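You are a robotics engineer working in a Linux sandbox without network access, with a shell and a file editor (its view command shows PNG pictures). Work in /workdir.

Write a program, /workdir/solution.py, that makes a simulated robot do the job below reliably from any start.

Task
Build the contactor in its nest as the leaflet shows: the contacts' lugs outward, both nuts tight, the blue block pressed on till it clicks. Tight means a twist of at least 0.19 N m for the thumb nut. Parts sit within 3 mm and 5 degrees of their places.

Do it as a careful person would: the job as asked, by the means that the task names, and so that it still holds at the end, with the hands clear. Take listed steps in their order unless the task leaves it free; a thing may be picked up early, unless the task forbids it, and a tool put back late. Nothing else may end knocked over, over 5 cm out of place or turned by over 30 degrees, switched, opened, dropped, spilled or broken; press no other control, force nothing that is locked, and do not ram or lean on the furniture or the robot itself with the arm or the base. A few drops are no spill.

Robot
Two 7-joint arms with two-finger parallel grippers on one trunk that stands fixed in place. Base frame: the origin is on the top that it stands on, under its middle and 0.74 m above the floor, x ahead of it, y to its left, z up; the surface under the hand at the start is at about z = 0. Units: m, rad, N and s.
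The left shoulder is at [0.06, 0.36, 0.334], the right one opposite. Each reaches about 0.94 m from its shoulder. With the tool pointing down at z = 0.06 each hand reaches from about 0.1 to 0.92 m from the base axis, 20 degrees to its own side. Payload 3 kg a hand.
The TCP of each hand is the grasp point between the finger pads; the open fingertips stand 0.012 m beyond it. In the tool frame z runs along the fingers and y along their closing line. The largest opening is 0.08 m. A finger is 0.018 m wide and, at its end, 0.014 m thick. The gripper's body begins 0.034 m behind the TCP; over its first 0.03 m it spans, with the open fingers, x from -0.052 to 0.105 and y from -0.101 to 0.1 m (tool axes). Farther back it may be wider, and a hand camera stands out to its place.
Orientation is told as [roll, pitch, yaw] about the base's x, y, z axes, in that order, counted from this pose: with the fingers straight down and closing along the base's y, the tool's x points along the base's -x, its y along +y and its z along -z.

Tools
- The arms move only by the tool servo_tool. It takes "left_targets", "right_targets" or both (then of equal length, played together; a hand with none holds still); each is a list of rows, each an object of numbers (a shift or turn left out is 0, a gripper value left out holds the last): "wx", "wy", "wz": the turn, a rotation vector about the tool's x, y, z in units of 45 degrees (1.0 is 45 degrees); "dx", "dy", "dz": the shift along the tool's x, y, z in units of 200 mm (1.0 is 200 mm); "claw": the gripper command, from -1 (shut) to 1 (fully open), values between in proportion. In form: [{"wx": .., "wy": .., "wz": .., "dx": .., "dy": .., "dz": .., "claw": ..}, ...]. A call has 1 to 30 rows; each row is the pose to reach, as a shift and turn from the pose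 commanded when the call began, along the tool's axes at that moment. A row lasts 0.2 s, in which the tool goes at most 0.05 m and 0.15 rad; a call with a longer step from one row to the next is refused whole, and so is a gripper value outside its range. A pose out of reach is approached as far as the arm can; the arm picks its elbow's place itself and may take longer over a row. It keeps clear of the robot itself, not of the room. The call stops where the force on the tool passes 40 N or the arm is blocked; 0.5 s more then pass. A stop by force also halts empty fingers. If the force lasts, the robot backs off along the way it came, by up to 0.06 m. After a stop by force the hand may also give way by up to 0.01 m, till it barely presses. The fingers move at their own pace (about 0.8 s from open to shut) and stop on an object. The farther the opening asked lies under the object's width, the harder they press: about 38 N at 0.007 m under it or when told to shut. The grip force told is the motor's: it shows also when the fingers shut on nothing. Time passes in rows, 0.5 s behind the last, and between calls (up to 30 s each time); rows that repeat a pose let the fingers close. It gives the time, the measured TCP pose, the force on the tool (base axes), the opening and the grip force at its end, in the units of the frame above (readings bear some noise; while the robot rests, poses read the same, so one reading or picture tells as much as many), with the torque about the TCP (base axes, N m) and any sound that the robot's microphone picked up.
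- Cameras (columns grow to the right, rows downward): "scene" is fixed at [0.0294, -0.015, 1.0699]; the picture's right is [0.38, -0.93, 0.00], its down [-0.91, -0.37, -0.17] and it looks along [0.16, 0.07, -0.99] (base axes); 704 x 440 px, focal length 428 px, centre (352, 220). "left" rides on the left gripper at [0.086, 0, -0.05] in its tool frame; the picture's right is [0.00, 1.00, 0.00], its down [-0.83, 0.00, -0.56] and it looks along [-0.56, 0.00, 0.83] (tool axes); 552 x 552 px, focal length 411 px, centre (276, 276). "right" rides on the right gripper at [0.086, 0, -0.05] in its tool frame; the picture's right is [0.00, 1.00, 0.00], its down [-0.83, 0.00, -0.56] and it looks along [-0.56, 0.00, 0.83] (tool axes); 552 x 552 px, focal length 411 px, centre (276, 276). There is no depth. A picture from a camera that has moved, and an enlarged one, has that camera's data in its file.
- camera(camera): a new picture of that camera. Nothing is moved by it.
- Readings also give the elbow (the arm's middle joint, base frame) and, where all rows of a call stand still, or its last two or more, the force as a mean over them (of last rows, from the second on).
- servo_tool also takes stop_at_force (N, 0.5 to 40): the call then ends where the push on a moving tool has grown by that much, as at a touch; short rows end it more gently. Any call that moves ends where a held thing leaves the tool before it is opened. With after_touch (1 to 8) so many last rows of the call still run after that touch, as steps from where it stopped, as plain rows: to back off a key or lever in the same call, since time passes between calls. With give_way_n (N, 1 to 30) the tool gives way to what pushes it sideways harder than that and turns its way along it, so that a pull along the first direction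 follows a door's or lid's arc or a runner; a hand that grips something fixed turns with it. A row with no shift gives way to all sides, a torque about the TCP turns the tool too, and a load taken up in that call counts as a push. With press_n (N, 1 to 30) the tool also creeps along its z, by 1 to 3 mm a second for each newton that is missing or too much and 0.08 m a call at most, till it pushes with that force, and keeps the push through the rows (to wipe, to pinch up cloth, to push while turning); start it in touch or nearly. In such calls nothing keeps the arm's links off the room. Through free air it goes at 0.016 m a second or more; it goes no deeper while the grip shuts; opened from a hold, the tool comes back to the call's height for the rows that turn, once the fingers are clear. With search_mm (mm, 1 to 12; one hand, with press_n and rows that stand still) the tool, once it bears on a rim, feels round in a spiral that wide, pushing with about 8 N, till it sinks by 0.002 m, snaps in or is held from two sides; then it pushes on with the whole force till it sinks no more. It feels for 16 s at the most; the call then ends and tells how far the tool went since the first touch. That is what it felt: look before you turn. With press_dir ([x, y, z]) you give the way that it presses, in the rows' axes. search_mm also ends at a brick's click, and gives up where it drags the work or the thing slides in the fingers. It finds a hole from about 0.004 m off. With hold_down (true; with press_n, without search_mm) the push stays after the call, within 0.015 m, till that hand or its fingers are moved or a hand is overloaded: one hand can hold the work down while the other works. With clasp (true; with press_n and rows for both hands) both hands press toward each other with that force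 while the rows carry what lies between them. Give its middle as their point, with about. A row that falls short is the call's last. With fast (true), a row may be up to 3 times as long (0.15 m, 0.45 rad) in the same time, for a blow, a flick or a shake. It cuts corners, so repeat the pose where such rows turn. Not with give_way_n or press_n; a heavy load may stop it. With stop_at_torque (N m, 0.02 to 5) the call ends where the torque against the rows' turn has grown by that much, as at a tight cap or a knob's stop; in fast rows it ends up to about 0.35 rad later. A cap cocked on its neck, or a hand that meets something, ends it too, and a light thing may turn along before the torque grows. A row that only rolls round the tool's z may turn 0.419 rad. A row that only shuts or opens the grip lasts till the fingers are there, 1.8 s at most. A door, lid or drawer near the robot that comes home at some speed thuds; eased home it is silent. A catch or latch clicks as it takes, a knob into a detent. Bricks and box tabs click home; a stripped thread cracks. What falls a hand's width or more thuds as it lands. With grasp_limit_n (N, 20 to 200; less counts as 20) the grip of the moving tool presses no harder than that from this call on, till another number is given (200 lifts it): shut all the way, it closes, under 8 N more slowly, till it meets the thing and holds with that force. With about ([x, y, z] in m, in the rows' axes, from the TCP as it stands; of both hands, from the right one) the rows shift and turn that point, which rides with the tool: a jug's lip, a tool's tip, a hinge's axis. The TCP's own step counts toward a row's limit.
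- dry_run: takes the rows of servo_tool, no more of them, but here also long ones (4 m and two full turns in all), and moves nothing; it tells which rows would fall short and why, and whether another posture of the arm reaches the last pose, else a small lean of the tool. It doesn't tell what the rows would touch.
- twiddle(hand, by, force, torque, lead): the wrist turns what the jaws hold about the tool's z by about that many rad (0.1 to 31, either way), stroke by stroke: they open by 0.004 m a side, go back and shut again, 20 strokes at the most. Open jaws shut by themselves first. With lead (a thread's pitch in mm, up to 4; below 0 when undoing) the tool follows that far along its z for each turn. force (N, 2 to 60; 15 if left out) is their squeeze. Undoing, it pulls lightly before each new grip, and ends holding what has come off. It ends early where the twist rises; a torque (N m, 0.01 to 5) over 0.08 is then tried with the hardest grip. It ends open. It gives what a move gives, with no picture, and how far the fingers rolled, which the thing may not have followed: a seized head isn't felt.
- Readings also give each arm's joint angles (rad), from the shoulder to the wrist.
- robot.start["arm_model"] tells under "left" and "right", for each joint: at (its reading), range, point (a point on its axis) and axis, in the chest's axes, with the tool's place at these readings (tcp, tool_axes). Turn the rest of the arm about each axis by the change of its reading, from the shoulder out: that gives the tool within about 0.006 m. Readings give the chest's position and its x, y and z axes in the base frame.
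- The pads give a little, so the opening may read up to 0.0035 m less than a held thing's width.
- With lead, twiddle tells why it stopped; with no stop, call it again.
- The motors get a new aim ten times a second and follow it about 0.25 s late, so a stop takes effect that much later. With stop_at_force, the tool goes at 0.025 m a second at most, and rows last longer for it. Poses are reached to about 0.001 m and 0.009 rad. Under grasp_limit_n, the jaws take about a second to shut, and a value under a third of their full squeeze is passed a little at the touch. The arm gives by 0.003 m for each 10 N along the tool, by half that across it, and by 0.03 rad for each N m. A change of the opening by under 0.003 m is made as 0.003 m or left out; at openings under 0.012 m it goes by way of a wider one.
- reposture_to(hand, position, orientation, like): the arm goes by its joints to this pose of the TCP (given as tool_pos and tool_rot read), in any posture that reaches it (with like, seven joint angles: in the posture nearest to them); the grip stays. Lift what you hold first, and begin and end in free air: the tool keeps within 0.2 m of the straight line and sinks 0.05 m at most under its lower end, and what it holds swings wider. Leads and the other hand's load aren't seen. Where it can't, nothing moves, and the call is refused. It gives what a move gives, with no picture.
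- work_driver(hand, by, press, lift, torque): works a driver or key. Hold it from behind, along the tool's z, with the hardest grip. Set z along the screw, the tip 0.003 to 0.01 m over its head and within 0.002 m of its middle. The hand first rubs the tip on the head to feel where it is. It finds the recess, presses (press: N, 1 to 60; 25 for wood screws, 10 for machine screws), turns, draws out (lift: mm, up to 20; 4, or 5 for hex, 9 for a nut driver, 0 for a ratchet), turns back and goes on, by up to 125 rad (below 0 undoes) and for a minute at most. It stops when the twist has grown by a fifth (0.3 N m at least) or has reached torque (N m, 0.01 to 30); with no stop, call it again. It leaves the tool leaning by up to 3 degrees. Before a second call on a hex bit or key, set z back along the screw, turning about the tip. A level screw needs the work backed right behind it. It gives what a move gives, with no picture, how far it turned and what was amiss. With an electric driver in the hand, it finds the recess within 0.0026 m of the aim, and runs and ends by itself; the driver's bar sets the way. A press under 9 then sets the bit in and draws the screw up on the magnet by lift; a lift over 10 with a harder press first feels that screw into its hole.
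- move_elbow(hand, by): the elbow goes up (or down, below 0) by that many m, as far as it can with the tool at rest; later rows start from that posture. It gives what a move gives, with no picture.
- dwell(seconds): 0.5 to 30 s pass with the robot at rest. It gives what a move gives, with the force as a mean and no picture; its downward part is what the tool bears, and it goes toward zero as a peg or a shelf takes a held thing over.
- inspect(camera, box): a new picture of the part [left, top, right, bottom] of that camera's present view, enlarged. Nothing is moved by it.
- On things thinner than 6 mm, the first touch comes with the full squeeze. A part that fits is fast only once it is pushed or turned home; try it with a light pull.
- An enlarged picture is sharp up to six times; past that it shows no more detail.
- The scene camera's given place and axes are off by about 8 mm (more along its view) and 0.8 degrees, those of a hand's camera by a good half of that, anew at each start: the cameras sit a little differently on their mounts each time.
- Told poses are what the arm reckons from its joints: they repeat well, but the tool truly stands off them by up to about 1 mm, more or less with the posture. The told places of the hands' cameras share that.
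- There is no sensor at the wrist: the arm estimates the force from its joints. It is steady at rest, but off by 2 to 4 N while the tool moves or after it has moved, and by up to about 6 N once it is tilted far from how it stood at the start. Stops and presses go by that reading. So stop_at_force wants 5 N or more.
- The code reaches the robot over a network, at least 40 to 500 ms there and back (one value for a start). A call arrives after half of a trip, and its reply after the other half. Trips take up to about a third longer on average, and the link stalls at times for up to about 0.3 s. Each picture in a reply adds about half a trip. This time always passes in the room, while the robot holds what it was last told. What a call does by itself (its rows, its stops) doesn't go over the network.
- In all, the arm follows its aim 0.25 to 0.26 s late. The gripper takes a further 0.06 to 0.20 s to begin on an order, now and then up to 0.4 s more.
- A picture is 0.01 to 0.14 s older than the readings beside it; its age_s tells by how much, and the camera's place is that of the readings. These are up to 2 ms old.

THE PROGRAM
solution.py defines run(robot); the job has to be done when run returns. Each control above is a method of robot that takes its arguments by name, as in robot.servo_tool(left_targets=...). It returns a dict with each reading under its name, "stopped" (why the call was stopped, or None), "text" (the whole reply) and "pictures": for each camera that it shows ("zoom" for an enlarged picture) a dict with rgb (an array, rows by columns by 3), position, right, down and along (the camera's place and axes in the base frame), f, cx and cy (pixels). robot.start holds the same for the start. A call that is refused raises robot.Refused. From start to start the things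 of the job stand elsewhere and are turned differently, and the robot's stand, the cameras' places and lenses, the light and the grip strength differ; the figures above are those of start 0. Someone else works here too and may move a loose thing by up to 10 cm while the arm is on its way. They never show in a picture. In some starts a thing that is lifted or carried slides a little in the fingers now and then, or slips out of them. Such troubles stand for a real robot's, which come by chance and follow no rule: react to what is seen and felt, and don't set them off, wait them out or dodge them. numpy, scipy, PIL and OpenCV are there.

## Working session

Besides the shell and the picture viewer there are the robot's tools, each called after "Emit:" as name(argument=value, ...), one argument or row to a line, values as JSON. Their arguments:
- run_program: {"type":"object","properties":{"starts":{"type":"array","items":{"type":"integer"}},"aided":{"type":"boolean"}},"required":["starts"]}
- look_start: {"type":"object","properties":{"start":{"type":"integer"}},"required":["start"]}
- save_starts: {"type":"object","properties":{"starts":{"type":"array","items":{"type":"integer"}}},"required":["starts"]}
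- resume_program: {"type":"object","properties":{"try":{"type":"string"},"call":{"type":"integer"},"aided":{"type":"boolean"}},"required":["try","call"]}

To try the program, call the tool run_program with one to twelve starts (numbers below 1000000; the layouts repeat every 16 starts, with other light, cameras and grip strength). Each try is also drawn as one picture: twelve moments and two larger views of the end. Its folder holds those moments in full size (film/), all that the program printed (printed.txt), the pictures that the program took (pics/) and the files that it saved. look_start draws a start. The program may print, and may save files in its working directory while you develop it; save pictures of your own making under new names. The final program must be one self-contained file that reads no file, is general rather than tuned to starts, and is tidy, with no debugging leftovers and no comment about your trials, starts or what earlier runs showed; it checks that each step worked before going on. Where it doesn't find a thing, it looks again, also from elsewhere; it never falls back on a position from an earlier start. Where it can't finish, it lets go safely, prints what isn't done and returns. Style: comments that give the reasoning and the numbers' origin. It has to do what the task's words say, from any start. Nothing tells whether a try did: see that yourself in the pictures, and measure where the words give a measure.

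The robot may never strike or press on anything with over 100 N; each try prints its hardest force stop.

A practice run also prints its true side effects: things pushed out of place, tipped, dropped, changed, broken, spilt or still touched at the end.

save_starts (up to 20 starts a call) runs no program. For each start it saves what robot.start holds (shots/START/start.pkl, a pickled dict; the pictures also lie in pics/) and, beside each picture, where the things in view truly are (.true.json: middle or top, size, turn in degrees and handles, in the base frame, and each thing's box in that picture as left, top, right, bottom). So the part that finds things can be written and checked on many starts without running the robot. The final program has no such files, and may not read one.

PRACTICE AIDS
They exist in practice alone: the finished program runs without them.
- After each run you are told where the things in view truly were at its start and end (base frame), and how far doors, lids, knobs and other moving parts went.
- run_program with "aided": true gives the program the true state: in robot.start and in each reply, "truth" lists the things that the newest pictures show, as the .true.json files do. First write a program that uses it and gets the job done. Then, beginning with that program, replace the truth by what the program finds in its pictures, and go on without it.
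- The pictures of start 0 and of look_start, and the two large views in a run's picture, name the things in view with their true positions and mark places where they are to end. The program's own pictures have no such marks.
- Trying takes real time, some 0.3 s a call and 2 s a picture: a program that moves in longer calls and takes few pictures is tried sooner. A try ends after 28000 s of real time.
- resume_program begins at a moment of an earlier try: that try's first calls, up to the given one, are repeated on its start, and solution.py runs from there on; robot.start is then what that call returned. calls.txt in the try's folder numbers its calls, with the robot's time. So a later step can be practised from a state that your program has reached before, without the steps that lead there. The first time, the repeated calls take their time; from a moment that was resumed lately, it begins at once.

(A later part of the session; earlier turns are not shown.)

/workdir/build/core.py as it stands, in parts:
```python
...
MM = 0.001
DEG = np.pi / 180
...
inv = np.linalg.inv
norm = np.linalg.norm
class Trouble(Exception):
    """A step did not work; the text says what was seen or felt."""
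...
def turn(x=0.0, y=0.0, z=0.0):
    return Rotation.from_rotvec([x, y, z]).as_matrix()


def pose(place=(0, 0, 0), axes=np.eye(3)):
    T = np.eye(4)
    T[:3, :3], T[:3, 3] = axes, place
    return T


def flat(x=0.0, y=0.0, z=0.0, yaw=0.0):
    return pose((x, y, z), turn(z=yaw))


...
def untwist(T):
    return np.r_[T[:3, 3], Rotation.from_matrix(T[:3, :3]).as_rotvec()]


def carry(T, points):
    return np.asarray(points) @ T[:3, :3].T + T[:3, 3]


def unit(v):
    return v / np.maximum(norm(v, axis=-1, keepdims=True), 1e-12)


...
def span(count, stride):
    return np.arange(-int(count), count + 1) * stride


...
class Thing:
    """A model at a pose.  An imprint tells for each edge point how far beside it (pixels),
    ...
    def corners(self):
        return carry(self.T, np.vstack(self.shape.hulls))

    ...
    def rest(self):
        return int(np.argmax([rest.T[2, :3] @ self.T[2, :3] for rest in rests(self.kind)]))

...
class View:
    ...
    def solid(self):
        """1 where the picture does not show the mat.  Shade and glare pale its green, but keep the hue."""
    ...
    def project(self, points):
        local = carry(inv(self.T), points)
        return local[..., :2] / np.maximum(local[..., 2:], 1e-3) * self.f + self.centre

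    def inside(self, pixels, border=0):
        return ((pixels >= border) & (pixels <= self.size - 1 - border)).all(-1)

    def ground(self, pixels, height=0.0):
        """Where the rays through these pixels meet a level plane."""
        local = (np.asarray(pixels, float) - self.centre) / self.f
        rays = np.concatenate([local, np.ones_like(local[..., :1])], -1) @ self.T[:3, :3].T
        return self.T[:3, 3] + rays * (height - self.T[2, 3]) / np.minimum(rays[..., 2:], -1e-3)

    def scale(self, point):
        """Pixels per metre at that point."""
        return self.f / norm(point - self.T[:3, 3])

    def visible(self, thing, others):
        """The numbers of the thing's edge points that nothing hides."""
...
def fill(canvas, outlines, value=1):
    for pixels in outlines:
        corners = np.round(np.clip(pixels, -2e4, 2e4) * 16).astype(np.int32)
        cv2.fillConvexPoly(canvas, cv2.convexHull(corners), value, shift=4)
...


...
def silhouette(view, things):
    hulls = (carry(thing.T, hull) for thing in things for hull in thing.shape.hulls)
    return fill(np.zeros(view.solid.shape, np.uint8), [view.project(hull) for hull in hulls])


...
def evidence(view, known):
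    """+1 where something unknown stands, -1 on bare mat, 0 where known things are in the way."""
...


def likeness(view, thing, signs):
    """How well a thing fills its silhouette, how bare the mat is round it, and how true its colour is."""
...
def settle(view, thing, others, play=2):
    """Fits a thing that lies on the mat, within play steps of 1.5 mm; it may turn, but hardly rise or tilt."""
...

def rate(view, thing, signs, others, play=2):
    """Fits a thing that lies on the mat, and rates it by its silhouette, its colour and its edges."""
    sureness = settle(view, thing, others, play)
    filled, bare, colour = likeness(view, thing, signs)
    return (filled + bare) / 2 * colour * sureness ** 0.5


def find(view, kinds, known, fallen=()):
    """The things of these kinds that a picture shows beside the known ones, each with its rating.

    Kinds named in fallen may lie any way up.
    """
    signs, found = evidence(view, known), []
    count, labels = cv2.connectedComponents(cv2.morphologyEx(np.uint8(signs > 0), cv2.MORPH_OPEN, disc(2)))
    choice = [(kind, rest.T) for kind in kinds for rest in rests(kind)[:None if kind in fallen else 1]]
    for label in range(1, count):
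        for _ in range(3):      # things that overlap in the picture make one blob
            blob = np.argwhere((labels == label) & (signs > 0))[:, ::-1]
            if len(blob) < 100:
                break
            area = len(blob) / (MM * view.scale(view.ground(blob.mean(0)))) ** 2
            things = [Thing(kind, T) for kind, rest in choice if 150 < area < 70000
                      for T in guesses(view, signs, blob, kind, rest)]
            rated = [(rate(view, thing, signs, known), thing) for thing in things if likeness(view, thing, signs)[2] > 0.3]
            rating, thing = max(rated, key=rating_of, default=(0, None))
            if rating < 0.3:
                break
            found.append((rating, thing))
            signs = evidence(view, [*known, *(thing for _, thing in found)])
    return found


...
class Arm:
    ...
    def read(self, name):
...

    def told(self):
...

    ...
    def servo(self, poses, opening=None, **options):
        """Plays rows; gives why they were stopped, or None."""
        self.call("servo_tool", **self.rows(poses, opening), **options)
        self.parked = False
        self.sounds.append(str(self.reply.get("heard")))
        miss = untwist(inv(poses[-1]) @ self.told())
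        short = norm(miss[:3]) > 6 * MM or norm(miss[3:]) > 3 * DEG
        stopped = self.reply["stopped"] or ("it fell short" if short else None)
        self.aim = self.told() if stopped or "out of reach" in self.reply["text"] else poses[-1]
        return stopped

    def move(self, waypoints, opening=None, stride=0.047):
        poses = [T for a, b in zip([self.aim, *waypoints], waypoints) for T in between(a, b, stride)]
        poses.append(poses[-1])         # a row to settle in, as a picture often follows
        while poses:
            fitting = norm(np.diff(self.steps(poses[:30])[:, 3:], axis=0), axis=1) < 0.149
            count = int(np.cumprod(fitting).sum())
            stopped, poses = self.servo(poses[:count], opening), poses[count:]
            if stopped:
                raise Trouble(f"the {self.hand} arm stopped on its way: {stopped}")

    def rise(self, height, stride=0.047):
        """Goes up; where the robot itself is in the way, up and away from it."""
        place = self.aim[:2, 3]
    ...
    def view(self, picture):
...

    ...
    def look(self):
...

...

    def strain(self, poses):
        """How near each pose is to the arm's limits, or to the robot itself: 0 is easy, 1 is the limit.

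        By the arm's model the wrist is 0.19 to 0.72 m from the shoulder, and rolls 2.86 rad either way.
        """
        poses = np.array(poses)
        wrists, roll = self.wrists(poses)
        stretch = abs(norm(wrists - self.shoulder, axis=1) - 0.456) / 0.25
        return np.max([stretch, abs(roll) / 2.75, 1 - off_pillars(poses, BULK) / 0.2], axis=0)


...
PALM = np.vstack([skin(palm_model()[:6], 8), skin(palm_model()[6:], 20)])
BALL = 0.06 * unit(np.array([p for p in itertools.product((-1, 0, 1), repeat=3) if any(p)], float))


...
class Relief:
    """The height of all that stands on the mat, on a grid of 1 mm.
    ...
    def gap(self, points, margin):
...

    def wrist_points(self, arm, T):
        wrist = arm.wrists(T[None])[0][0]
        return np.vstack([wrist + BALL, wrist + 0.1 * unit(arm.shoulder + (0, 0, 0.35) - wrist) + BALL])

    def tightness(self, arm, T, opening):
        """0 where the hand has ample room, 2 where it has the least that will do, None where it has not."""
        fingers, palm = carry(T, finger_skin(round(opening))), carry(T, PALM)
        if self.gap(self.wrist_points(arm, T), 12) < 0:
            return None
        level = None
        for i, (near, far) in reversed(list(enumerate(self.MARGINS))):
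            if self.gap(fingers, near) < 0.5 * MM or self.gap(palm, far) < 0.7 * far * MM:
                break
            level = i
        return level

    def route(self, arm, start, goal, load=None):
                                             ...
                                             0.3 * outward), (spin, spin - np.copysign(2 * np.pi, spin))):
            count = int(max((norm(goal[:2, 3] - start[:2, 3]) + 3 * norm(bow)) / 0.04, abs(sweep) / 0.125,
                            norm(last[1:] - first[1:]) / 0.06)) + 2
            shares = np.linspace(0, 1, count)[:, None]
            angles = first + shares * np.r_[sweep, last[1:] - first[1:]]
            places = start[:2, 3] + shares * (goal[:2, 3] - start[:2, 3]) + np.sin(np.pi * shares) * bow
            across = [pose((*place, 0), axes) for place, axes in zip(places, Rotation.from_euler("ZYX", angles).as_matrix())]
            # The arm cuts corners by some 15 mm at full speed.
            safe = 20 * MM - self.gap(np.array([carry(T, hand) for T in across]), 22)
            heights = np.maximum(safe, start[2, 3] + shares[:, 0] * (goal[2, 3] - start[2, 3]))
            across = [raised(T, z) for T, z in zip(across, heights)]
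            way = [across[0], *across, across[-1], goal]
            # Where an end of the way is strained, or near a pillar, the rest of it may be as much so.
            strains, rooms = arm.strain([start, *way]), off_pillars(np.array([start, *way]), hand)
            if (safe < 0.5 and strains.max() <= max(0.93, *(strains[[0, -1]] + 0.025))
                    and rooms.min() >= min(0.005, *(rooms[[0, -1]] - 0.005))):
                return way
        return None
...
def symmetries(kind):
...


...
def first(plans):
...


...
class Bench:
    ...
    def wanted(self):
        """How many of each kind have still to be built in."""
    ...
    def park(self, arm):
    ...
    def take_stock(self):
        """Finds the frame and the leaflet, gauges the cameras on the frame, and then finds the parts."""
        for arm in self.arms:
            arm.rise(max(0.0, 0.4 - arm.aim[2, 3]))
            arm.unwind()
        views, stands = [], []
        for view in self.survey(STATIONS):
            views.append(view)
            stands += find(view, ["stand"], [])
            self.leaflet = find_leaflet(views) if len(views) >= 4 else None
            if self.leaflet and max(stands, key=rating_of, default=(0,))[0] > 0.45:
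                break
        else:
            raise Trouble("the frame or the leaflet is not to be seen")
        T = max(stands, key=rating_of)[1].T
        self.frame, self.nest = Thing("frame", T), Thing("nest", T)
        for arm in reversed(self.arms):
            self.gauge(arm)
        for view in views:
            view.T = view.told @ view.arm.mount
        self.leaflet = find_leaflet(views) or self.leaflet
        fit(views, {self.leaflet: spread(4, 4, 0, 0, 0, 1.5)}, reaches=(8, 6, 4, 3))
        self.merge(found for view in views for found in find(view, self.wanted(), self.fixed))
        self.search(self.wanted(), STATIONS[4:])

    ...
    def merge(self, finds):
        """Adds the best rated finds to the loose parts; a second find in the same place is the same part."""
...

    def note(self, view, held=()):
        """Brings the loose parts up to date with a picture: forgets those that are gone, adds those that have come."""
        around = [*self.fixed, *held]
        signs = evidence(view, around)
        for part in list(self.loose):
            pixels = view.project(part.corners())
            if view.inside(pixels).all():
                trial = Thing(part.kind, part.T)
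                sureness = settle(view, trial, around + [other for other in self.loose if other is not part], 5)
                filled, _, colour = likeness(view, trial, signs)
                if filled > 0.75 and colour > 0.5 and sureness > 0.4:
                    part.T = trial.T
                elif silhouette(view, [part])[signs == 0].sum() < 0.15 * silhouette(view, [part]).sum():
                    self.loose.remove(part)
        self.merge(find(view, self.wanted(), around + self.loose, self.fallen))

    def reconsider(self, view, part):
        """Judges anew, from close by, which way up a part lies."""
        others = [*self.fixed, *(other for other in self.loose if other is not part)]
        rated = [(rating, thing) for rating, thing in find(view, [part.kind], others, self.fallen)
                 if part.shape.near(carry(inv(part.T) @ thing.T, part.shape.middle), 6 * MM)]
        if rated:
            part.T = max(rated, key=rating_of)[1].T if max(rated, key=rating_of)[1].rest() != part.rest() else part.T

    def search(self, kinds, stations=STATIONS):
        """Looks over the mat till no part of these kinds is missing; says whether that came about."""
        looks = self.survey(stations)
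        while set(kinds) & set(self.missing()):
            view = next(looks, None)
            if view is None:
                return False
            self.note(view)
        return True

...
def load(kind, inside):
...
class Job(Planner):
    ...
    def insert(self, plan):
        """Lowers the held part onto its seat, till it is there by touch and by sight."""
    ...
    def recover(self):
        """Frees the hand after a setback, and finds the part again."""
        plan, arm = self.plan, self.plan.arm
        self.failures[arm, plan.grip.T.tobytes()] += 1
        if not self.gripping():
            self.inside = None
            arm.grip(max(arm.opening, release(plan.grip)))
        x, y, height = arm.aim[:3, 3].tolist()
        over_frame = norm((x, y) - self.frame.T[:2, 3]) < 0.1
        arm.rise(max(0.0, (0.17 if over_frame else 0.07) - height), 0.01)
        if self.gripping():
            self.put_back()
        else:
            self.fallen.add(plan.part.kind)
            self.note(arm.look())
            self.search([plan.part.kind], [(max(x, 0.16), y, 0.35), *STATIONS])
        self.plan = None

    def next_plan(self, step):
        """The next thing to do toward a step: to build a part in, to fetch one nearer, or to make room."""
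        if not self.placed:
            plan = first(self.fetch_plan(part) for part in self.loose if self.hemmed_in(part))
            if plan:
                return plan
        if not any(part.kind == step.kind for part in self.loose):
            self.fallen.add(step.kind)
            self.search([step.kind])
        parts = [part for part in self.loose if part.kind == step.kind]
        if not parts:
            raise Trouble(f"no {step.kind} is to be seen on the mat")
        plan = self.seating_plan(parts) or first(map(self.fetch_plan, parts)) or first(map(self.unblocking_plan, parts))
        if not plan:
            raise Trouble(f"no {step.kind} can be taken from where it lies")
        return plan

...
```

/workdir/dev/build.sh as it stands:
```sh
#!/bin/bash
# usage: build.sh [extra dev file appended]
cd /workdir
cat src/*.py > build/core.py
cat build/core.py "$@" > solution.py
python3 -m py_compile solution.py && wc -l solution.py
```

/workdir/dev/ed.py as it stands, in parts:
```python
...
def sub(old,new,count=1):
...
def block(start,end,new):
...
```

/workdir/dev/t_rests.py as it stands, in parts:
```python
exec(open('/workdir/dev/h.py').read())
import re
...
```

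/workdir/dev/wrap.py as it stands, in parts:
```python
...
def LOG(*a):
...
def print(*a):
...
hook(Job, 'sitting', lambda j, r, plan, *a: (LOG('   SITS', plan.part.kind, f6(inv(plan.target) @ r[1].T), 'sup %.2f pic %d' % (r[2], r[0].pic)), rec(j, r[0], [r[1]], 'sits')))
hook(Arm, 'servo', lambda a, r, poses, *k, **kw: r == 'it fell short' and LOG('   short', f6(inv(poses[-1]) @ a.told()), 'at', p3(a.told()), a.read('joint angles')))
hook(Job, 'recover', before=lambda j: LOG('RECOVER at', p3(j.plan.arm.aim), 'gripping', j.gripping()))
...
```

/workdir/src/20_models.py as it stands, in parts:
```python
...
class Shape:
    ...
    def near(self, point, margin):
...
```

View /workdir/view/a.png

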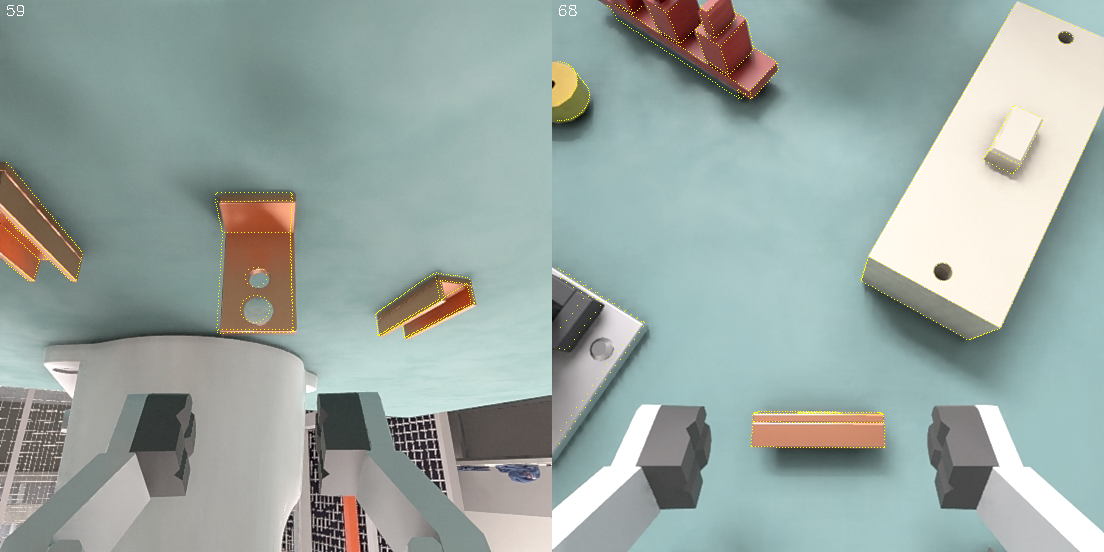

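```bash
cd /workdir && cat > /tmp/p3.py <<'E'
import sys; sys.path.insert(0,'/workdir/dev')
from ed import *
sub('''    return fill(np.zeros(view.solid.shape, np.uint8), [view.project(hull) for hull in hulls])
''','''    ahead = [hull for hull in hulls if carry(inv(view.T), hull)[:, 2].max() > 0]
    return fill(np.zeros(view.solid.shape, np.uint8), [view.project(hull) for hull in ahead])
''')
block('def rate(view','def find(view','''def rate(view, thing, signs, others):
    """Fits a thing that lies on the mat.  Gives its rating by silhouette, colour and edges, and its merit.

    The rating favours a face with few edges; the merit counts the edges that are borne out, against those that are not.
    """
    sureness = settle(view, thing, others)
    filled, bare, colour = likeness(view, thing, signs)
    outline = (filled + bare) / 2 * colour
    merit = outline ** 2 * (sureness - 0.35) * len(view.visible(thing, others)) * (0.8 if thing.rest() else 1)
    return outline * sureness ** 0.5, merit


''')
sub('''            area = len(blob) / (MM * view.scale(view.ground(blob.mean(0)))) ** 2
            things = [Thing(kind, T) for kind, rest in choice if 150 < area < 70000
''','''            scale = MM * view.scale(view.ground(blob.mean(0)))
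            things = [Thing(kind, T) for kind, rest in choice if scale > 0.6 and 150 < len(blob) / scale ** 2 < 70000
''')
sub('''            rated = [(rate(view, thing, signs, known), thing) for thing in things if likeness(view, thing, signs)[2] > 0.3]
            rating, thing = max(rated, key=rating_of, default=(0, None))
            if rating < 0.3:
                break
            found.append((rating, thing))
''','''            rated = [(*rate(view, thing, signs, known), thing) for thing in things if likeness(view, thing, signs)[2] > 0.3]
            rating, merit, best = max(rated, key=rating_of, default=(0, 0, None))
            if rating < 0.3:
                break
            rivals = [(more, thing) for less, more, thing in rated
                      if less > 0.8 * rating and thing.kind == best.kind and thing.rest() != best.rest()]
            found.append((rating, max([(merit, best), *rivals], key=rating_of)[1]))
''')
block('    def note(self','    def search(self','''    def note(self, view, held=()):
        """Brings the loose parts up to date with a picture: forgets those that are gone, adds those that have come."""
        around, doubted = [*self.fixed, *held], []
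        signs = evidence(view, around)
        for part in [part for part in self.loose if view.inside(view.project(part.corners())).all()]:
            trial = Thing(part.kind, part.T)
            sureness = settle(view, trial, around + [other for other in self.loose if other is not part], 5)
            filled, _, colour = likeness(view, trial, signs)
            if filled > 0.75 and colour > 0.5 and sureness > 0.4:
                part.T = trial.T if MM * view.scale(part.T[:3, 3]) > 1.2 else part.T
            elif np.mean(signs[silhouette(view, [part]) > 0] == 0) < 0.15:      # not merely hidden
                self.loose.remove(part)
                doubted += [part] * bool(likeness(view, part, signs)[0] > 0.2)
        self.merge(find(view, self.wanted(), around + self.loose, self.fallen))
        # Where something still stands and nothing better was found, the old part is kept.
        self.merge((0.5, part) for part in doubted)

    def reconsider(self, view, part):
        """Judges anew, from close by, which way up a part lies."""
        others = [*self.fixed, *(other for other in self.loose if other is not part)]
        for rating, thing in find(view, [part.kind], others, self.fallen):
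            change = inv(part.T) @ thing.T
            turned = min(norm(untwist(change @ twin)[3:]) for twin in symmetries(part.kind)) > 15 * DEG
            if rating > 0.6 and turned and part.shape.near(carry(change, part.shape.middle), 6 * MM):
                part.T = thing.T

''')
sub('''            self.fallen.add(plan.part.kind)
            self.note(arm.look())
''','''            self.fallen.add(plan.part.kind)
            self.loose = [part for part in self.loose if part is not plan.part]
            self.note(arm.look())
''')
# forearm
sub('''BALL = 0.06 * unit(np.array([p for p in itertools.product((-1, 0, 1), repeat=3) if any(p)], float))
''','')
block('    def wrist_points(self','    def tightness','')
sub('self.gap(self.wrist_points(arm, T), 12) < 0','self.gap(arm.undersides(T[None]), 45) < 0')
sub('''            safe = 20 * MM - self.gap(np.array([carry(T, hand) for T in across]), 22)
''','''            safe = max(20 * MM - self.gap(np.array([carry(T, hand) for T in across]), 22),
                       10 * MM - self.gap(arm.undersides(np.array(across)), 45))
''')
sub('''    def strain(self, poses):''','''    def undersides(self, poses):
        """Points 70 mm under the middle of the wrist and of the forearm, which bulges some 80 mm to its side."""
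        wrists = self.wrists(poses)[0]
        upward = unit(self.shoulder + (0, 0, 0.35) - wrists)
        across = unit(np.cross(poses[:, :3, 2], wrists - poses[:, :3, 3]))
        return np.array([wrists + a * across + b * upward for a in span(2, 0.04) for b in (0, 0.06, 0.12)]) - (0, 0, 0.07)

    def strain(self, poses):''')
block('        miss = untwist(inv(poses[-1]) @ self.told())','    def move(self','''        stopped, short = self.reply["stopped"], "out of reach" in self.reply["text"]
        self.aim = self.told() if stopped or short else poses[-1]
        return stopped or ("it fell short" if short and self.misses(poses[-1]) else None)

    def misses(self, T):
        miss = untwist(inv(T) @ self.told())
        return norm(miss[:3]) > 5 * MM or norm(miss[3:]) > 3 * DEG

''')
sub('''                raise Trouble(f"the {self.hand} arm stopped on its way: {stopped}")
''','''                raise Trouble(f"the {self.hand} arm stopped on its way: {stopped}")
        if self.misses(self.aim):       # it lags where a joint has far to go
            self.servo([self.aim] * 5)
''')
sub('''        if not self.placed:
            plan = first(''','''        for arm in self.arms:
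            if abs(arm.read("joint angles")[2]) > 1.3:      # the elbow has drifted aside
                self.park(arm)
        if not self.placed:
            plan = first(''')
sub("r == 'it fell short' and LOG(","(r == 'it fell short' or not r and a.misses(a.aim)) and LOG(")
E
python3 /tmp/p3.py && dev/build.sh dev/wrap.py dev/opt.py && cat > dev/t_fore.py <<'E'
exec(open('/workdir/dev/h.py').read())
class R: start=pickle.load(open('/workdir/shots/0/start.pkl','rb'))
arm=Arm(R,'left'); rel=Relief([Thing('frame',flat(0.3,0,0,np.pi/2))])
T=pose((0.278,-0.256,0.035),turn(z=np.pi/2)@turn(y=30*DEG)); print(arm.wrists(T[None]), rel.gap(arm.undersides(T[None]),45))
E
python3 dev/t_fore.py; python3 dev/t_rests.py 023 | grep -c "OK  OK"
```

```text
1995 solution.py
(array([[ 0.235, -0.086,  0.176]]), array([0.269])) -0.03134364071306822
14
Traceback (most recent call last):
  File "/workdir/dev/t_rests.py", line 23, in <module>
    best=max(out,key=lambda o:o[1])[0]; old=max(out,key=lambda o:o[2]*o[3]**.5)[0]
         ~~~^^^^^^^^^^^^^^^^^^^^^^^
ValueError: max() iterable argument is empty
```

Emit:
run_program(
  starts=[1,3,4,5,6,7,8,14],
  aided=true,
)

```text
start 1: the program ran to its end; ended at 2565 s after 1325 calls; force stops 0; side effects: none; picture: runs/024_start1/film.png
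truly, at the start (base frame, m): magnet coil middle [0.228, 0.242, 0.014], turned 78.0 degrees; return spring middle [0.124, -0.029, 0.007], turned 38.0 degrees; contact carrier middle [0.309, 0.139, 0.02], turned -171.0 degrees; contact bridge middle [0.14, 0.133, 0.006], turned 23.0 degrees; contact bridge middle [0.398, -0.153, 0.006], turned 138.0 degrees; contact bridge middle [0.195, -0.06, 0.006], turned 13.0 degrees; terminal rail middle [0.271, 0.403, 0.011], turned 5.0 degrees; fixed contact middle [0.464, -0.279, 0.01], turned -138.0 degrees; fixed contact middle [0.288, -0.133, 0.01], turned 110.0 degrees; fixed contact middle [0.084, -0.107, 0.01], turned -88.0 degrees; terminal rail middle [0.529, 0.276, 0.011], turned 15.0 degrees; fixed contact middle [0.327, -0.224, 0.01], turned -117.0 degrees; fixed contact middle [0.424, -0.094, 0.01], turned -18.0 degrees; fixed contact middle [0.208, -0.404, 0.01], turned -109.0 degrees; arc chute middle [0.417, 0.14, 0.02], turned 75.0 degrees; thumb nut middle [0.253, -0.196, 0.007], turned -112.0 degrees
truly, at the end (base frame, m): contact bridge middle [0.299, 0.0, 0.089], turned 90.0 degrees; contact bridge middle [0.3, -0.029, 0.089], turned -90.0 degrees; contact bridge middle [0.3, 0.031, 0.089], turned -90.0 degrees; terminal rail middle [0.331, 0.0, 0.077], turned 90.0 degrees; fixed contact middle [0.269, 0.03, 0.085], turned -90.0 degrees; fixed contact middle [0.332, 0.03, 0.086], turned 89.0 degrees; fixed contact middle [0.331, -0.029, 0.086], turned 90.0 degrees; terminal rail middle [0.27, 0.001, 0.077], turned -90.0 degrees; fixed contact middle [0.269, -0.029, 0.085], turned -90.0 degrees; fixed contact middle [0.269, 0.001, 0.085], turned -91.0 degrees; fixed contact middle [0.332, 0.001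, 0.086], turned 90.0 degrees; arc chute middle [0.3, 0.0, 0.095], turned 90.0 degrees; thumb nut middle [0.3, -0.058, 0.115], turned -147.0 degrees; thumb nut middle [0.3, 0.058, 0.115], turned 146.0 degrees; auxiliary block middle [0.437, -0.212, 0.013], turned 175.0 degrees
Setback: the spring is not to be seen in the fingers
Setback: the fingers met something over the rail
Setback: the nut does not get tight
Setback: no nut is to be seen on the mat
Setback: no nut is to be seen on the mat
Setback: no nut is to be seen on the mat
Setback: no nut is to be seen on the mat
Setback: no nut is to be seen on the mat
Setback: no nut is to be seen on the mat
Setback: no nut is to be seen on the mat
NOT FINISHED no further nut could be built in

start 3: the program ran to its end; ended at 1314 s after 680 calls; force stops 0; side effects: none; picture: runs/024_start3/film.png
truly, at the start (base frame, m): magnet coil middle [0.516, 0.261, 0.014], turned 5.0 degrees; return spring middle [0.322, 0.117, 0.007], turned -125.0 degrees; contact carrier middle [0.121, -0.027, 0.02], turned 84.0 degrees; contact bridge middle [0.217, -0.407, 0.006], turned -79.0 degrees; contact bridge middle [0.273, -0.227, 0.006], turned 174.0 degrees; contact bridge middle [0.209, -0.256, 0.006], turned -62.0 degrees; terminal rail middle [0.288, 0.267, 0.011], turned -107.0 degrees; fixed contact middle [0.406, -0.108, 0.01], turned -145.0 degrees; fixed contact middle [0.319, -0.189, 0.01], turned 154.0 degrees; fixed contact middle [0.269, -0.351, 0.01], turned 67.0 degrees; terminal rail middle [0.418, 0.19, 0.011], turned -72.0 degrees; fixed contact middle [0.369, -0.369, 0.01], turned 33.0 degrees; fixed contact middle [0.399, -0.26, 0.01], turned -88.0 degrees; fixed contact middle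 [0.372, -0.196, 0.01], turned 178.0 degrees; arc chute middle [0.119, 0.132, 0.02], turned -180.0 degrees; thumb nut middle [0.426, -0.448, 0.007], turned 121.0 degrees
truly, at the end (base frame, m): contact bridge middle [0.3, -0.079, 0.089], turned 90.0 degrees; terminal rail middle [0.33, -0.05, 0.077], turned -90.0 degrees; fixed contact middle [0.27, -0.08, 0.085], turned -90.0 degrees; fixed contact middle [0.331, -0.019, 0.086], turned 90.0 degrees; fixed contact middle [0.331, -0.079, 0.086], turned 90.0 degrees; terminal rail middle [0.271, -0.05, 0.077], turned -90.0 degrees; fixed contact middle [0.331, -0.05, 0.086], turned 90.0 degrees; fixed contact middle [0.269, -0.05, 0.085], turned -90.0 degrees; fixed contact middle [0.27, -0.02, 0.085], turned -90.0 degrees; arc chute middle [0.301, -0.05, 0.095], turned -90.0 degrees; thumb nut middle [0.3, 0.008, 0.115], turned 56.0 degrees; thumb nut middle [0.3, -0.108, 0.115], turned 116.0 degrees; auxiliary block middle [0.3, -0.05, 0.121], turned 90.0 degrees
BUILT

start 4: the program ran to its end; ended at 1458 s after 1053 calls; force stops 0; side effects: none; picture: runs/024_start4/film.png
truly, at the start (base frame, m): magnet coil middle [0.458, 0.103, 0.014], turned -66.0 degrees; return spring middle [0.426, 0.015, 0.007], turned -73.0 degrees; contact carrier middle [0.26, 0.304, 0.02], turned -75.0 degrees; contact bridge middle [0.224, -0.189, 0.006], turned 115.0 degrees; contact bridge middle [0.246, -0.261, 0.006], turned 107.0 degrees; contact bridge middle [0.404, -0.061, 0.006], turned -109.0 degrees; terminal rail middle [0.055, 0.173, 0.011], turned -83.0 degrees; fixed contact middle [0.191, -0.314, 0.01], turned -128.0 degrees; fixed contact middle [0.474, -0.121, 0.01],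 turned -88.0 degrees; fixed contact middle [0.31, -0.106, 0.01], turned 130.0 degrees; terminal rail middle [0.216, 0.421, 0.011], turned -31.0 degrees; fixed contact middle [0.145, -0.084, 0.01], turned -143.0 degrees; fixed contact middle [0.132, 0.039, 0.01], turned 147.0 degrees; fixed contact middle [0.472, -0.057, 0.01], turned 45.0 degrees; arc chute middle [0.391, 0.371, 0.02], turned -156.0 degrees; thumb nut middle [0.086, -0.197, 0.007], turned -88.0 degrees
truly, at the end (base frame, m): terminal rail middle [0.271, 0.101, 0.077], turned -90.0 degrees; fixed contact middle [0.27, 0.13, 0.086], turned -89.0 degrees; fixed contact middle [0.27, 0.101, 0.086], turned -90.0 degrees; fixed contact middle [0.332, 0.071, 0.085], turned 91.0 degrees; terminal rail middle [0.331, 0.101, 0.077], turned -90.0 degrees; fixed contact middle [0.27, 0.071, 0.086], turned -91.0 degrees; fixed contact middle [0.332, 0.101, 0.086], turned 91.0 degrees; fixed contact middle [0.331, 0.131, 0.086], turned 90.0 degrees; arc chute middle [0.301, 0.101, 0.095], turned -90.0 degrees; thumb nut middle [0.239, -0.081, 0.007], turned -47.0 degrees; thumb nut middle [0.3, 0.042, 0.115], turned 148.0 degrees; auxiliary block middle [0.147, -0.165, 0.013], turned -30.0 degrees
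Setback: the nut does not get tight
Setback: the nut stops 14 mm over its seat
Setback: the nut stops 14 mm over its seat
Setback: the nut stops 11 mm over its seat
Setback: the nut stops 14 mm over its seat
Setback: the nut stops 13 mm over its seat
Setback: the nut stops 12 mm over its seat
Setback: the nut stops 14 mm over its seat
NOT FINISHED no further nut could be built in

start 5: the program ran to its end; ended at 2062 s after 1206 calls; force stops 0; side effects: none; picture: runs/024_start5/film.png
truly, at the start (base frame, m): magnet coil middle [0.279, 0.227, 0.014], turned -14.0 degrees; return spring middle [0.106, -0.236, 0.007], turned -95.0 degrees; contact carrier middle [0.111, 0.067, 0.02], turned -51.0 degrees; contact bridge middle [0.228, -0.349, 0.006], turned -150.0 degrees; contact bridge middle [0.3, -0.472, 0.006], turned 73.0 degrees; contact bridge middle [0.403, -0.252, 0.006], turned -21.0 degrees; terminal rail middle [0.173, -0.035, 0.011], turned 153.0 degrees; fixed contact middle [0.396, -0.467, 0.01], turned -98.0 degrees; fixed contact middle [0.419, -0.531, 0.01], turned -161.0 degrees; fixed contact middle [0.353, -0.135, 0.01], turned -39.0 degrees; terminal rail middle [0.29, 0.11, 0.011], turned 82.0 degrees; fixed contact middle [0.16, -0.159, 0.01], turned -177.0 degrees; fixed contact middle [0.372, -0.59, 0.01], turned -96.0 degrees; fixed contact middle [0.243, -0.66, 0.01], turned 42.0 degrees; arc chute middle [0.353, -0.072, 0.02], turned -180.0 degrees; thumb nut middle [0.23, -0.509, 0.007], turned 107.0 degrees
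truly, at the end (base frame, m): terminal rail middle [0.22, -0.2, 0.077], turned 90.0 degrees; fixed contact middle [0.219, -0.2, 0.086], turned -90.0 degrees; fixed contact middle [0.219, -0.17, 0.086], turned -90.0 degrees; fixed contact middle [0.219, -0.23, 0.086], turned -89.0 degrees; terminal rail middle [0.28, -0.199, 0.077], turned 90.0 degrees; fixed contact middle [0.281, -0.169, 0.085], turned 90.0 degrees; fixed contact middle [0.281, -0.199, 0.085], turned 91.0 degrees; fixed contact middle [0.281, -0.229, 0.086], turned 91.0 degrees; arc chute middle [0.25, -0.2, 0.095], turned 90.0 degrees; thumb nut middle [0.282, 0.001, 0.007], turned 108.0 degrees; thumb nut middle [0.25, -0.142, 0.115], turned -162.0 degrees
Setback: the left arm stopped on its way: stopped in row 9 (left hand): the held thing left the tool; the commanded pose is now the measured one
Setback: the nut does not get tight
Setback: the nut stops 15 mm over its seat
Setback: the nut stops 14 mm over its seat
Setback: the nut stops 14 mm over its seat
Setback: the nut stops 14 mm over its seat
Setback: the nut stops 15 mm over its seat
Setback: the nut stops 14 mm over its seat
Setback: the nut stops 14 mm over its seat
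NOT FINISHED no further nut could be built in

start 6: the program ran to its end; ended at 1823 s after 1403 calls; force stops 0; side effects: none; picture: runs/024_start6/film.png
truly, at the start (base frame, m): magnet coil middle [0.027, 0.215, 0.014], turned -93.0 degrees; return spring middle [0.446, 0.031, 0.007], turned -146.0 degrees; contact carrier middle [0.186, 0.1, 0.02], turned 85.0 degrees; contact bridge middle [0.47, -0.196, 0.006], turned 12.0 degrees; contact bridge middle [0.456, -0.063, 0.006], turned -68.0 degrees; contact bridge middle [0.238, -0.321, 0.006], turned 19.0 degrees; terminal rail middle [0.422, 0.122, 0.011], turned 8.0 degrees; fixed contact middle [0.352, -0.267, 0.01], turned -164.0 degrees; fixed contact middle [0.206, 0.003, 0.01], turned 58.0 degrees; fixed contact middle [0.211, -0.141, 0.01], turned -133.0 degrees; terminal rail middle [0.43, 0.352, 0.011], turned -93.0 degrees; fixed contact middle [0.304, -0.343, 0.01], turned 4.0 degrees; fixed contact middle [0.414, -0.32, 0.01], turned -173.0 degrees; fixed contact middle [0.151, -0.071, 0.01], turned 151.0 degrees; arc chute middle [0.404, 0.211, 0.02], turned -161.0 degrees; thumb nut middle [0.471, -0.343, 0.007], turned 4.0 degrees
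truly, at the end (base frame, m): magnet coil middle [0.3, 0.0, 0.026], turned -90.0 degrees; return spring middle [0.3, -0.002, 0.047], turned -116.0 degrees; contact carrier middle [0.3, -0.001, 0.074], turned 90.0 degrees; contact bridge middle [0.3, 0.029, 0.089], turned -90.0 degrees; contact bridge middle [0.3, -0.001, 0.089], turned -90.0 degrees; contact bridge middle [0.3, -0.031, 0.089], turned 90.0 degrees; terminal rail middle [0.27, -0.001, 0.077], turned 90.0 degrees; fixed contact middle [0.269, -0.001, 0.086], turned -90.0 degrees; fixed contact middle [0.331, 0.029, 0.085], turned 90.0 degrees; fixed contact middle [0.269, -0.031, 0.086], turned -90.0 degrees; terminal rail middle [0.33, 0.0, 0.077], turned -90.0 degrees; fixed contact middle [0.331, 0.0, 0.085], turned 91.0 degrees; fixed contact middle [0.331, -0.03, 0.086], turned 91.0 degrees; fixed contact middle [0.268, 0.029, 0.086], turned -90.0 degrees; arc chute middle [0.3, 0.0, 0.095], turned -90.0 degrees; thumb nut middle [0.3, 0.058, 0.115], turned -31.0 degrees
Setback: the right arm stopped on its way: stopped in row 5 (right hand): the held thing left the tool; the commanded pose is now the measured one
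Setback: the left arm stopped on its way: stopped in row 4 (left hand): the held thing left the tool; the commanded pose is now the measured one
Setback: the left arm stopped on its way: stopped in row 12 (left hand): the held thing left the tool; the commanded pose is now the measured one
Setback: the nut is not to be seen on its stud
Setback: no nut is to be seen on the mat
Setback: no nut is to be seen on the mat
Setback: no nut is to be seen on the mat
Setback: no nut is to be seen on the mat
Setback: no nut is to be seen on the mat
Setback: no nut is to be seen on the mat
Setback: no nut is to be seen on the mat
NOT FINISHED no further nut could be built in

start 7: the program ran to its end; ended at 2189 s after 1380 calls; force stops 0; side effects: none; picture: runs/024_start7/film.png
truly, at the start (base frame, m): magnet coil middle [0.29, 0.213, 0.014], turned 29.0 degrees; return spring middle [0.144, 0.272, 0.007], turned 133.0 degrees; contact carrier middle [0.138, 0.17, 0.02], turned 20.0 degrees; contact bridge middle [0.191, -0.173, 0.006], turned 18.0 degrees; contact bridge middle [0.459, -0.131, 0.006], turned -51.0 degrees; contact bridge middle [0.444, 0.089, 0.006], turned 93.0 degrees; terminal rail middle [0.262, 0.373, 0.011], turned -90.0 degrees; fixed contact middle [0.201, -0.01, 0.01], turned -168.0 degrees; fixed contact middle [0.507, -0.352, 0.01], turned -89.0 degrees; fixed contact middle [0.445, 0.017, 0.01], turned -165.0 degrees; terminal rail middle [0.416, 0.394, 0.011], turned -160.0 degrees; fixed contact middle [0.387, -0.165, 0.01], turned 0.0 degrees; fixed contact middle [0.384, 0.069, 0.01], turned 1.0 degrees; fixed contact middle [0.15, 0.097, 0.01], turned 130.0 degrees; arc chute middle [0.439, 0.185, 0.02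], turned -78.0 degrees; thumb nut middle [0.213, -0.102, 0.007], turned -96.0 degrees
truly, at the end (base frame, m): terminal rail middle [0.27, 0.051, 0.077], turned -90.0 degrees; fixed contact middle [0.268, 0.051, 0.086], turned -91.0 degrees; fixed contact middle [0.269, 0.081, 0.086], turned -90.0 degrees; fixed contact middle [0.33, 0.021, 0.085], turned 90.0 degrees; terminal rail middle [0.329, 0.05, 0.077], turned -90.0 degrees; fixed contact middle [0.33, 0.051, 0.085], turned 90.0 degrees; fixed contact middle [0.269, 0.021, 0.086], turned -91.0 degrees; fixed contact middle [0.33, 0.08, 0.085], turned 90.0 degrees; arc chute middle [0.3, 0.051, 0.095], turned -90.0 degrees; thumb nut middle [0.3, -0.008, 0.115], turned -137.0 degrees; thumb nut middle [0.3, 0.108, 0.115], turned 5.0 degrees; auxiliary block middle [0.232, -0.335, 0.013], turned 68.0 degrees
Setback: the fingers met something over the rail
Setback: the right arm stopped on its way: stopped in row 4 (right hand): the held thing left the tool; the commanded pose is now the measured one
Setback: the nut hangs askew in the fingers
Setback: the nut does not get tight
Setback: no nut is to be seen on the mat
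Setback: no nut is to be seen on the mat
Setback: no nut is to be seen on the mat
Setback: no nut is to be seen on the mat
Setback: no nut is to be seen on the mat
Setback: no nut is to be seen on the mat
Setback: no nut is to be seen on the mat
NOT FINISHED no further nut could be built in

start 8: the program ran to its end; ended at 2245 s after 1412 calls; force stops 0; side effects: none; picture: runs/024_start8/film.png
truly, at the start (base frame, m): magnet coil middle [0.24, 0.226, 0.014], turned 10.0 degrees; return spring middle [0.206, -0.013, 0.007], turned -52.0 degrees; contact carrier middle [0.181, 0.353, 0.02], turned 121.0 degrees; contact bridge middle [0.147, -0.234, 0.006], turned 26.0 degrees; contact bridge middle [0.074, -0.091, 0.006], turned -77.0 degrees; contact bridge middle [0.442, 0.017, 0.006], turned 85.0 degrees; terminal rail middle [0.382, 0.329, 0.011], turned 171.0 degrees; fixed contact middle [0.438, 0.1, 0.01], turned -179.0 degrees; fixed contact middle [0.198, -0.098, 0.01], turned -150.0 degrees; fixed contact middle [0.194, 0.149, 0.01], turned 19.0 degrees; terminal rail middle [0.442, 0.454, 0.011], turned 69.0 degrees; fixed contact middle [0.418, -0.105, 0.01], turned 13.0 degrees; fixed contact middle [0.493, -0.179, 0.01], turned -48.0 degrees; fixed contact middle [0.31, -0.126, 0.01], turned 110.0 degrees; arc chute middle [0.403, 0.228, 0.02], turned 156.0 degrees; thumb nut middle [0.385, -0.358, 0.007], turned -79.0 degrees
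truly, at the end (base frame, m): terminal rail middle [0.331, 0.049, 0.077], turned 90.0 degrees; fixed contact middle [0.269, 0.079, 0.085], turned -90.0 degrees; fixed contact middle [0.332, 0.019, 0.086], turned 89.0 degrees; fixed contact middle [0.27, 0.049, 0.085], turned -89.0 degrees; terminal rail middle [0.27, 0.049, 0.077], turned 90.0 degrees; fixed contact middle [0.332, 0.079, 0.086], turned 89.0 degrees; fixed contact middle [0.269, 0.019, 0.085], turned -90.0 degrees; fixed contact middle [0.331, 0.049, 0.086], turned 89.0 degrees; arc chute middle [0.301, 0.049, 0.095], turned 90.0 degrees; thumb nut middle [0.3, 0.108, 0.115], turned 73.0 degrees; thumb nut middle [0.3, -0.008, 0.115], turned -115.0 degrees; auxiliary block middle [0.232, -0.277, 0.013], turned 17.0 degrees
Setback: no clear way with the contact
Setback: the nut is not to be seen on its stud
Setback: no nut is to be seen on the mat
Setback: no nut is to be seen on the mat
Setback: no nut is to be seen on the mat
Setback: no nut is to be seen on the mat
Setback: no nut is to be seen on the mat
Setback: no nut is to be seen on the mat
Setback: no nut is to be seen on the mat
Setback: no nut is to be seen on the mat
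NOT FINISHED no further nut could be built in

start 14: the program ran to its end; ended at 1219 s after 858 calls; force stops 0; side effects: none; picture: runs/024_start14/film.png
truly, at the start (base frame, m): magnet coil middle [0.117, 0.179, 0.014], turned 12.0 degrees; return spring middle [0.192, 0.367, 0.007], turned 1.0 degrees; contact carrier middle [0.273, 0.288, 0.02], turned 66.0 degrees; contact bridge middle [0.116, 0.012, 0.006], turned -19.0 degrees; contact bridge middle [0.2, 0.211, 0.006], turned 30.0 degrees; contact bridge middle [0.385, -0.058, 0.006], turned 20.0 degrees; terminal rail middle [0.276, 0.483, 0.011], turned 34.0 degrees; fixed contact middle [0.315, -0.12, 0.01], turned -117.0 degrees; fixed contact middle [0.404, 0.138, 0.01], turned 59.0 degrees; fixed contact middle [0.271, -0.258, 0.01], turned 0.0 degrees; terminal rail middle [0.326, 0.375, 0.011], turned 4.0 degrees; fixed contact middle [0.368, 0.251, 0.01], turned -82.0 degrees; fixed contact middle [0.385, -0.133, 0.01], turned 40.0 degrees; fixed contact middle [0.356, -0.281, 0.01], turned 66.0 degrees; arc chute middle [0.45, 0.263, 0.02], turned -95.0 degrees; thumb nut middle [0.37, -0.223, 0.007], turned -166.0 degrees
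truly, at the end (base frame, m): contact carrier middle [0.301, 0.101, 0.074], turned 90.0 degrees; contact bridge middle [0.302, 0.086, 0.086], turned 90.0 degrees; contact bridge middle [0.321, 0.259, 0.006], turned -60.0 degrees; contact bridge middle [0.412, -0.003, 0.006], turned 115.0 degrees; terminal rail middle [0.27, 0.101, 0.077], turned 90.0 degrees; fixed contact middle [0.27, 0.1, 0.086], turned -91.0 degrees; fixed contact middle [0.332, 0.071, 0.086], turned 91.0 degrees; fixed contact middle [0.269, 0.131, 0.086], turned -90.0 degrees; terminal rail middle [0.331, 0.101, 0.077], turned -90.0 degrees; fixed contact middle [0.27, 0.071, 0.086], turned -89.0 degrees; fixed contact middle [0.332, 0.1, 0.086], turned 90.0 degrees; fixed contact middle [0.331, 0.131, 0.086], turned 91.0 degrees; arc chute middle [0.45, 0.263, 0.02], turned -95.0 degrees; thumb nut middle [0.37, -0.223, 0.007], turned -166.0 degrees; thumb nut middle [0.206, -0.266, 0.007], turned -85.0 degrees; auxiliary block middle [0.53, -0.204, 0.013], turned -180.0 degrees
Setback: the right arm stopped on its way: stopped in row 4 (right hand): the held thing left the tool; the commanded pose is now the measured one
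Setback: the spring has turned in the fingers
Setback: the bridge stops 6 mm over its seat
Setback: the bridge stops 6 mm over its seat
Setback: the bridge stops 11 mm over its seat
Setback: the bridge stops 7 mm over its seat
Setback: the bridge stops 7 mm over its seat
Setback: the bridge stops 8 mm over its seat
Setback: the bridge stops 7 mm over its seat
Setback: the left arm stopped on its way: stopped in row 5 (left hand): the held thing left the tool; the commanded pose is now the measured one
NOT FINISHED no further bridge could be built in
```

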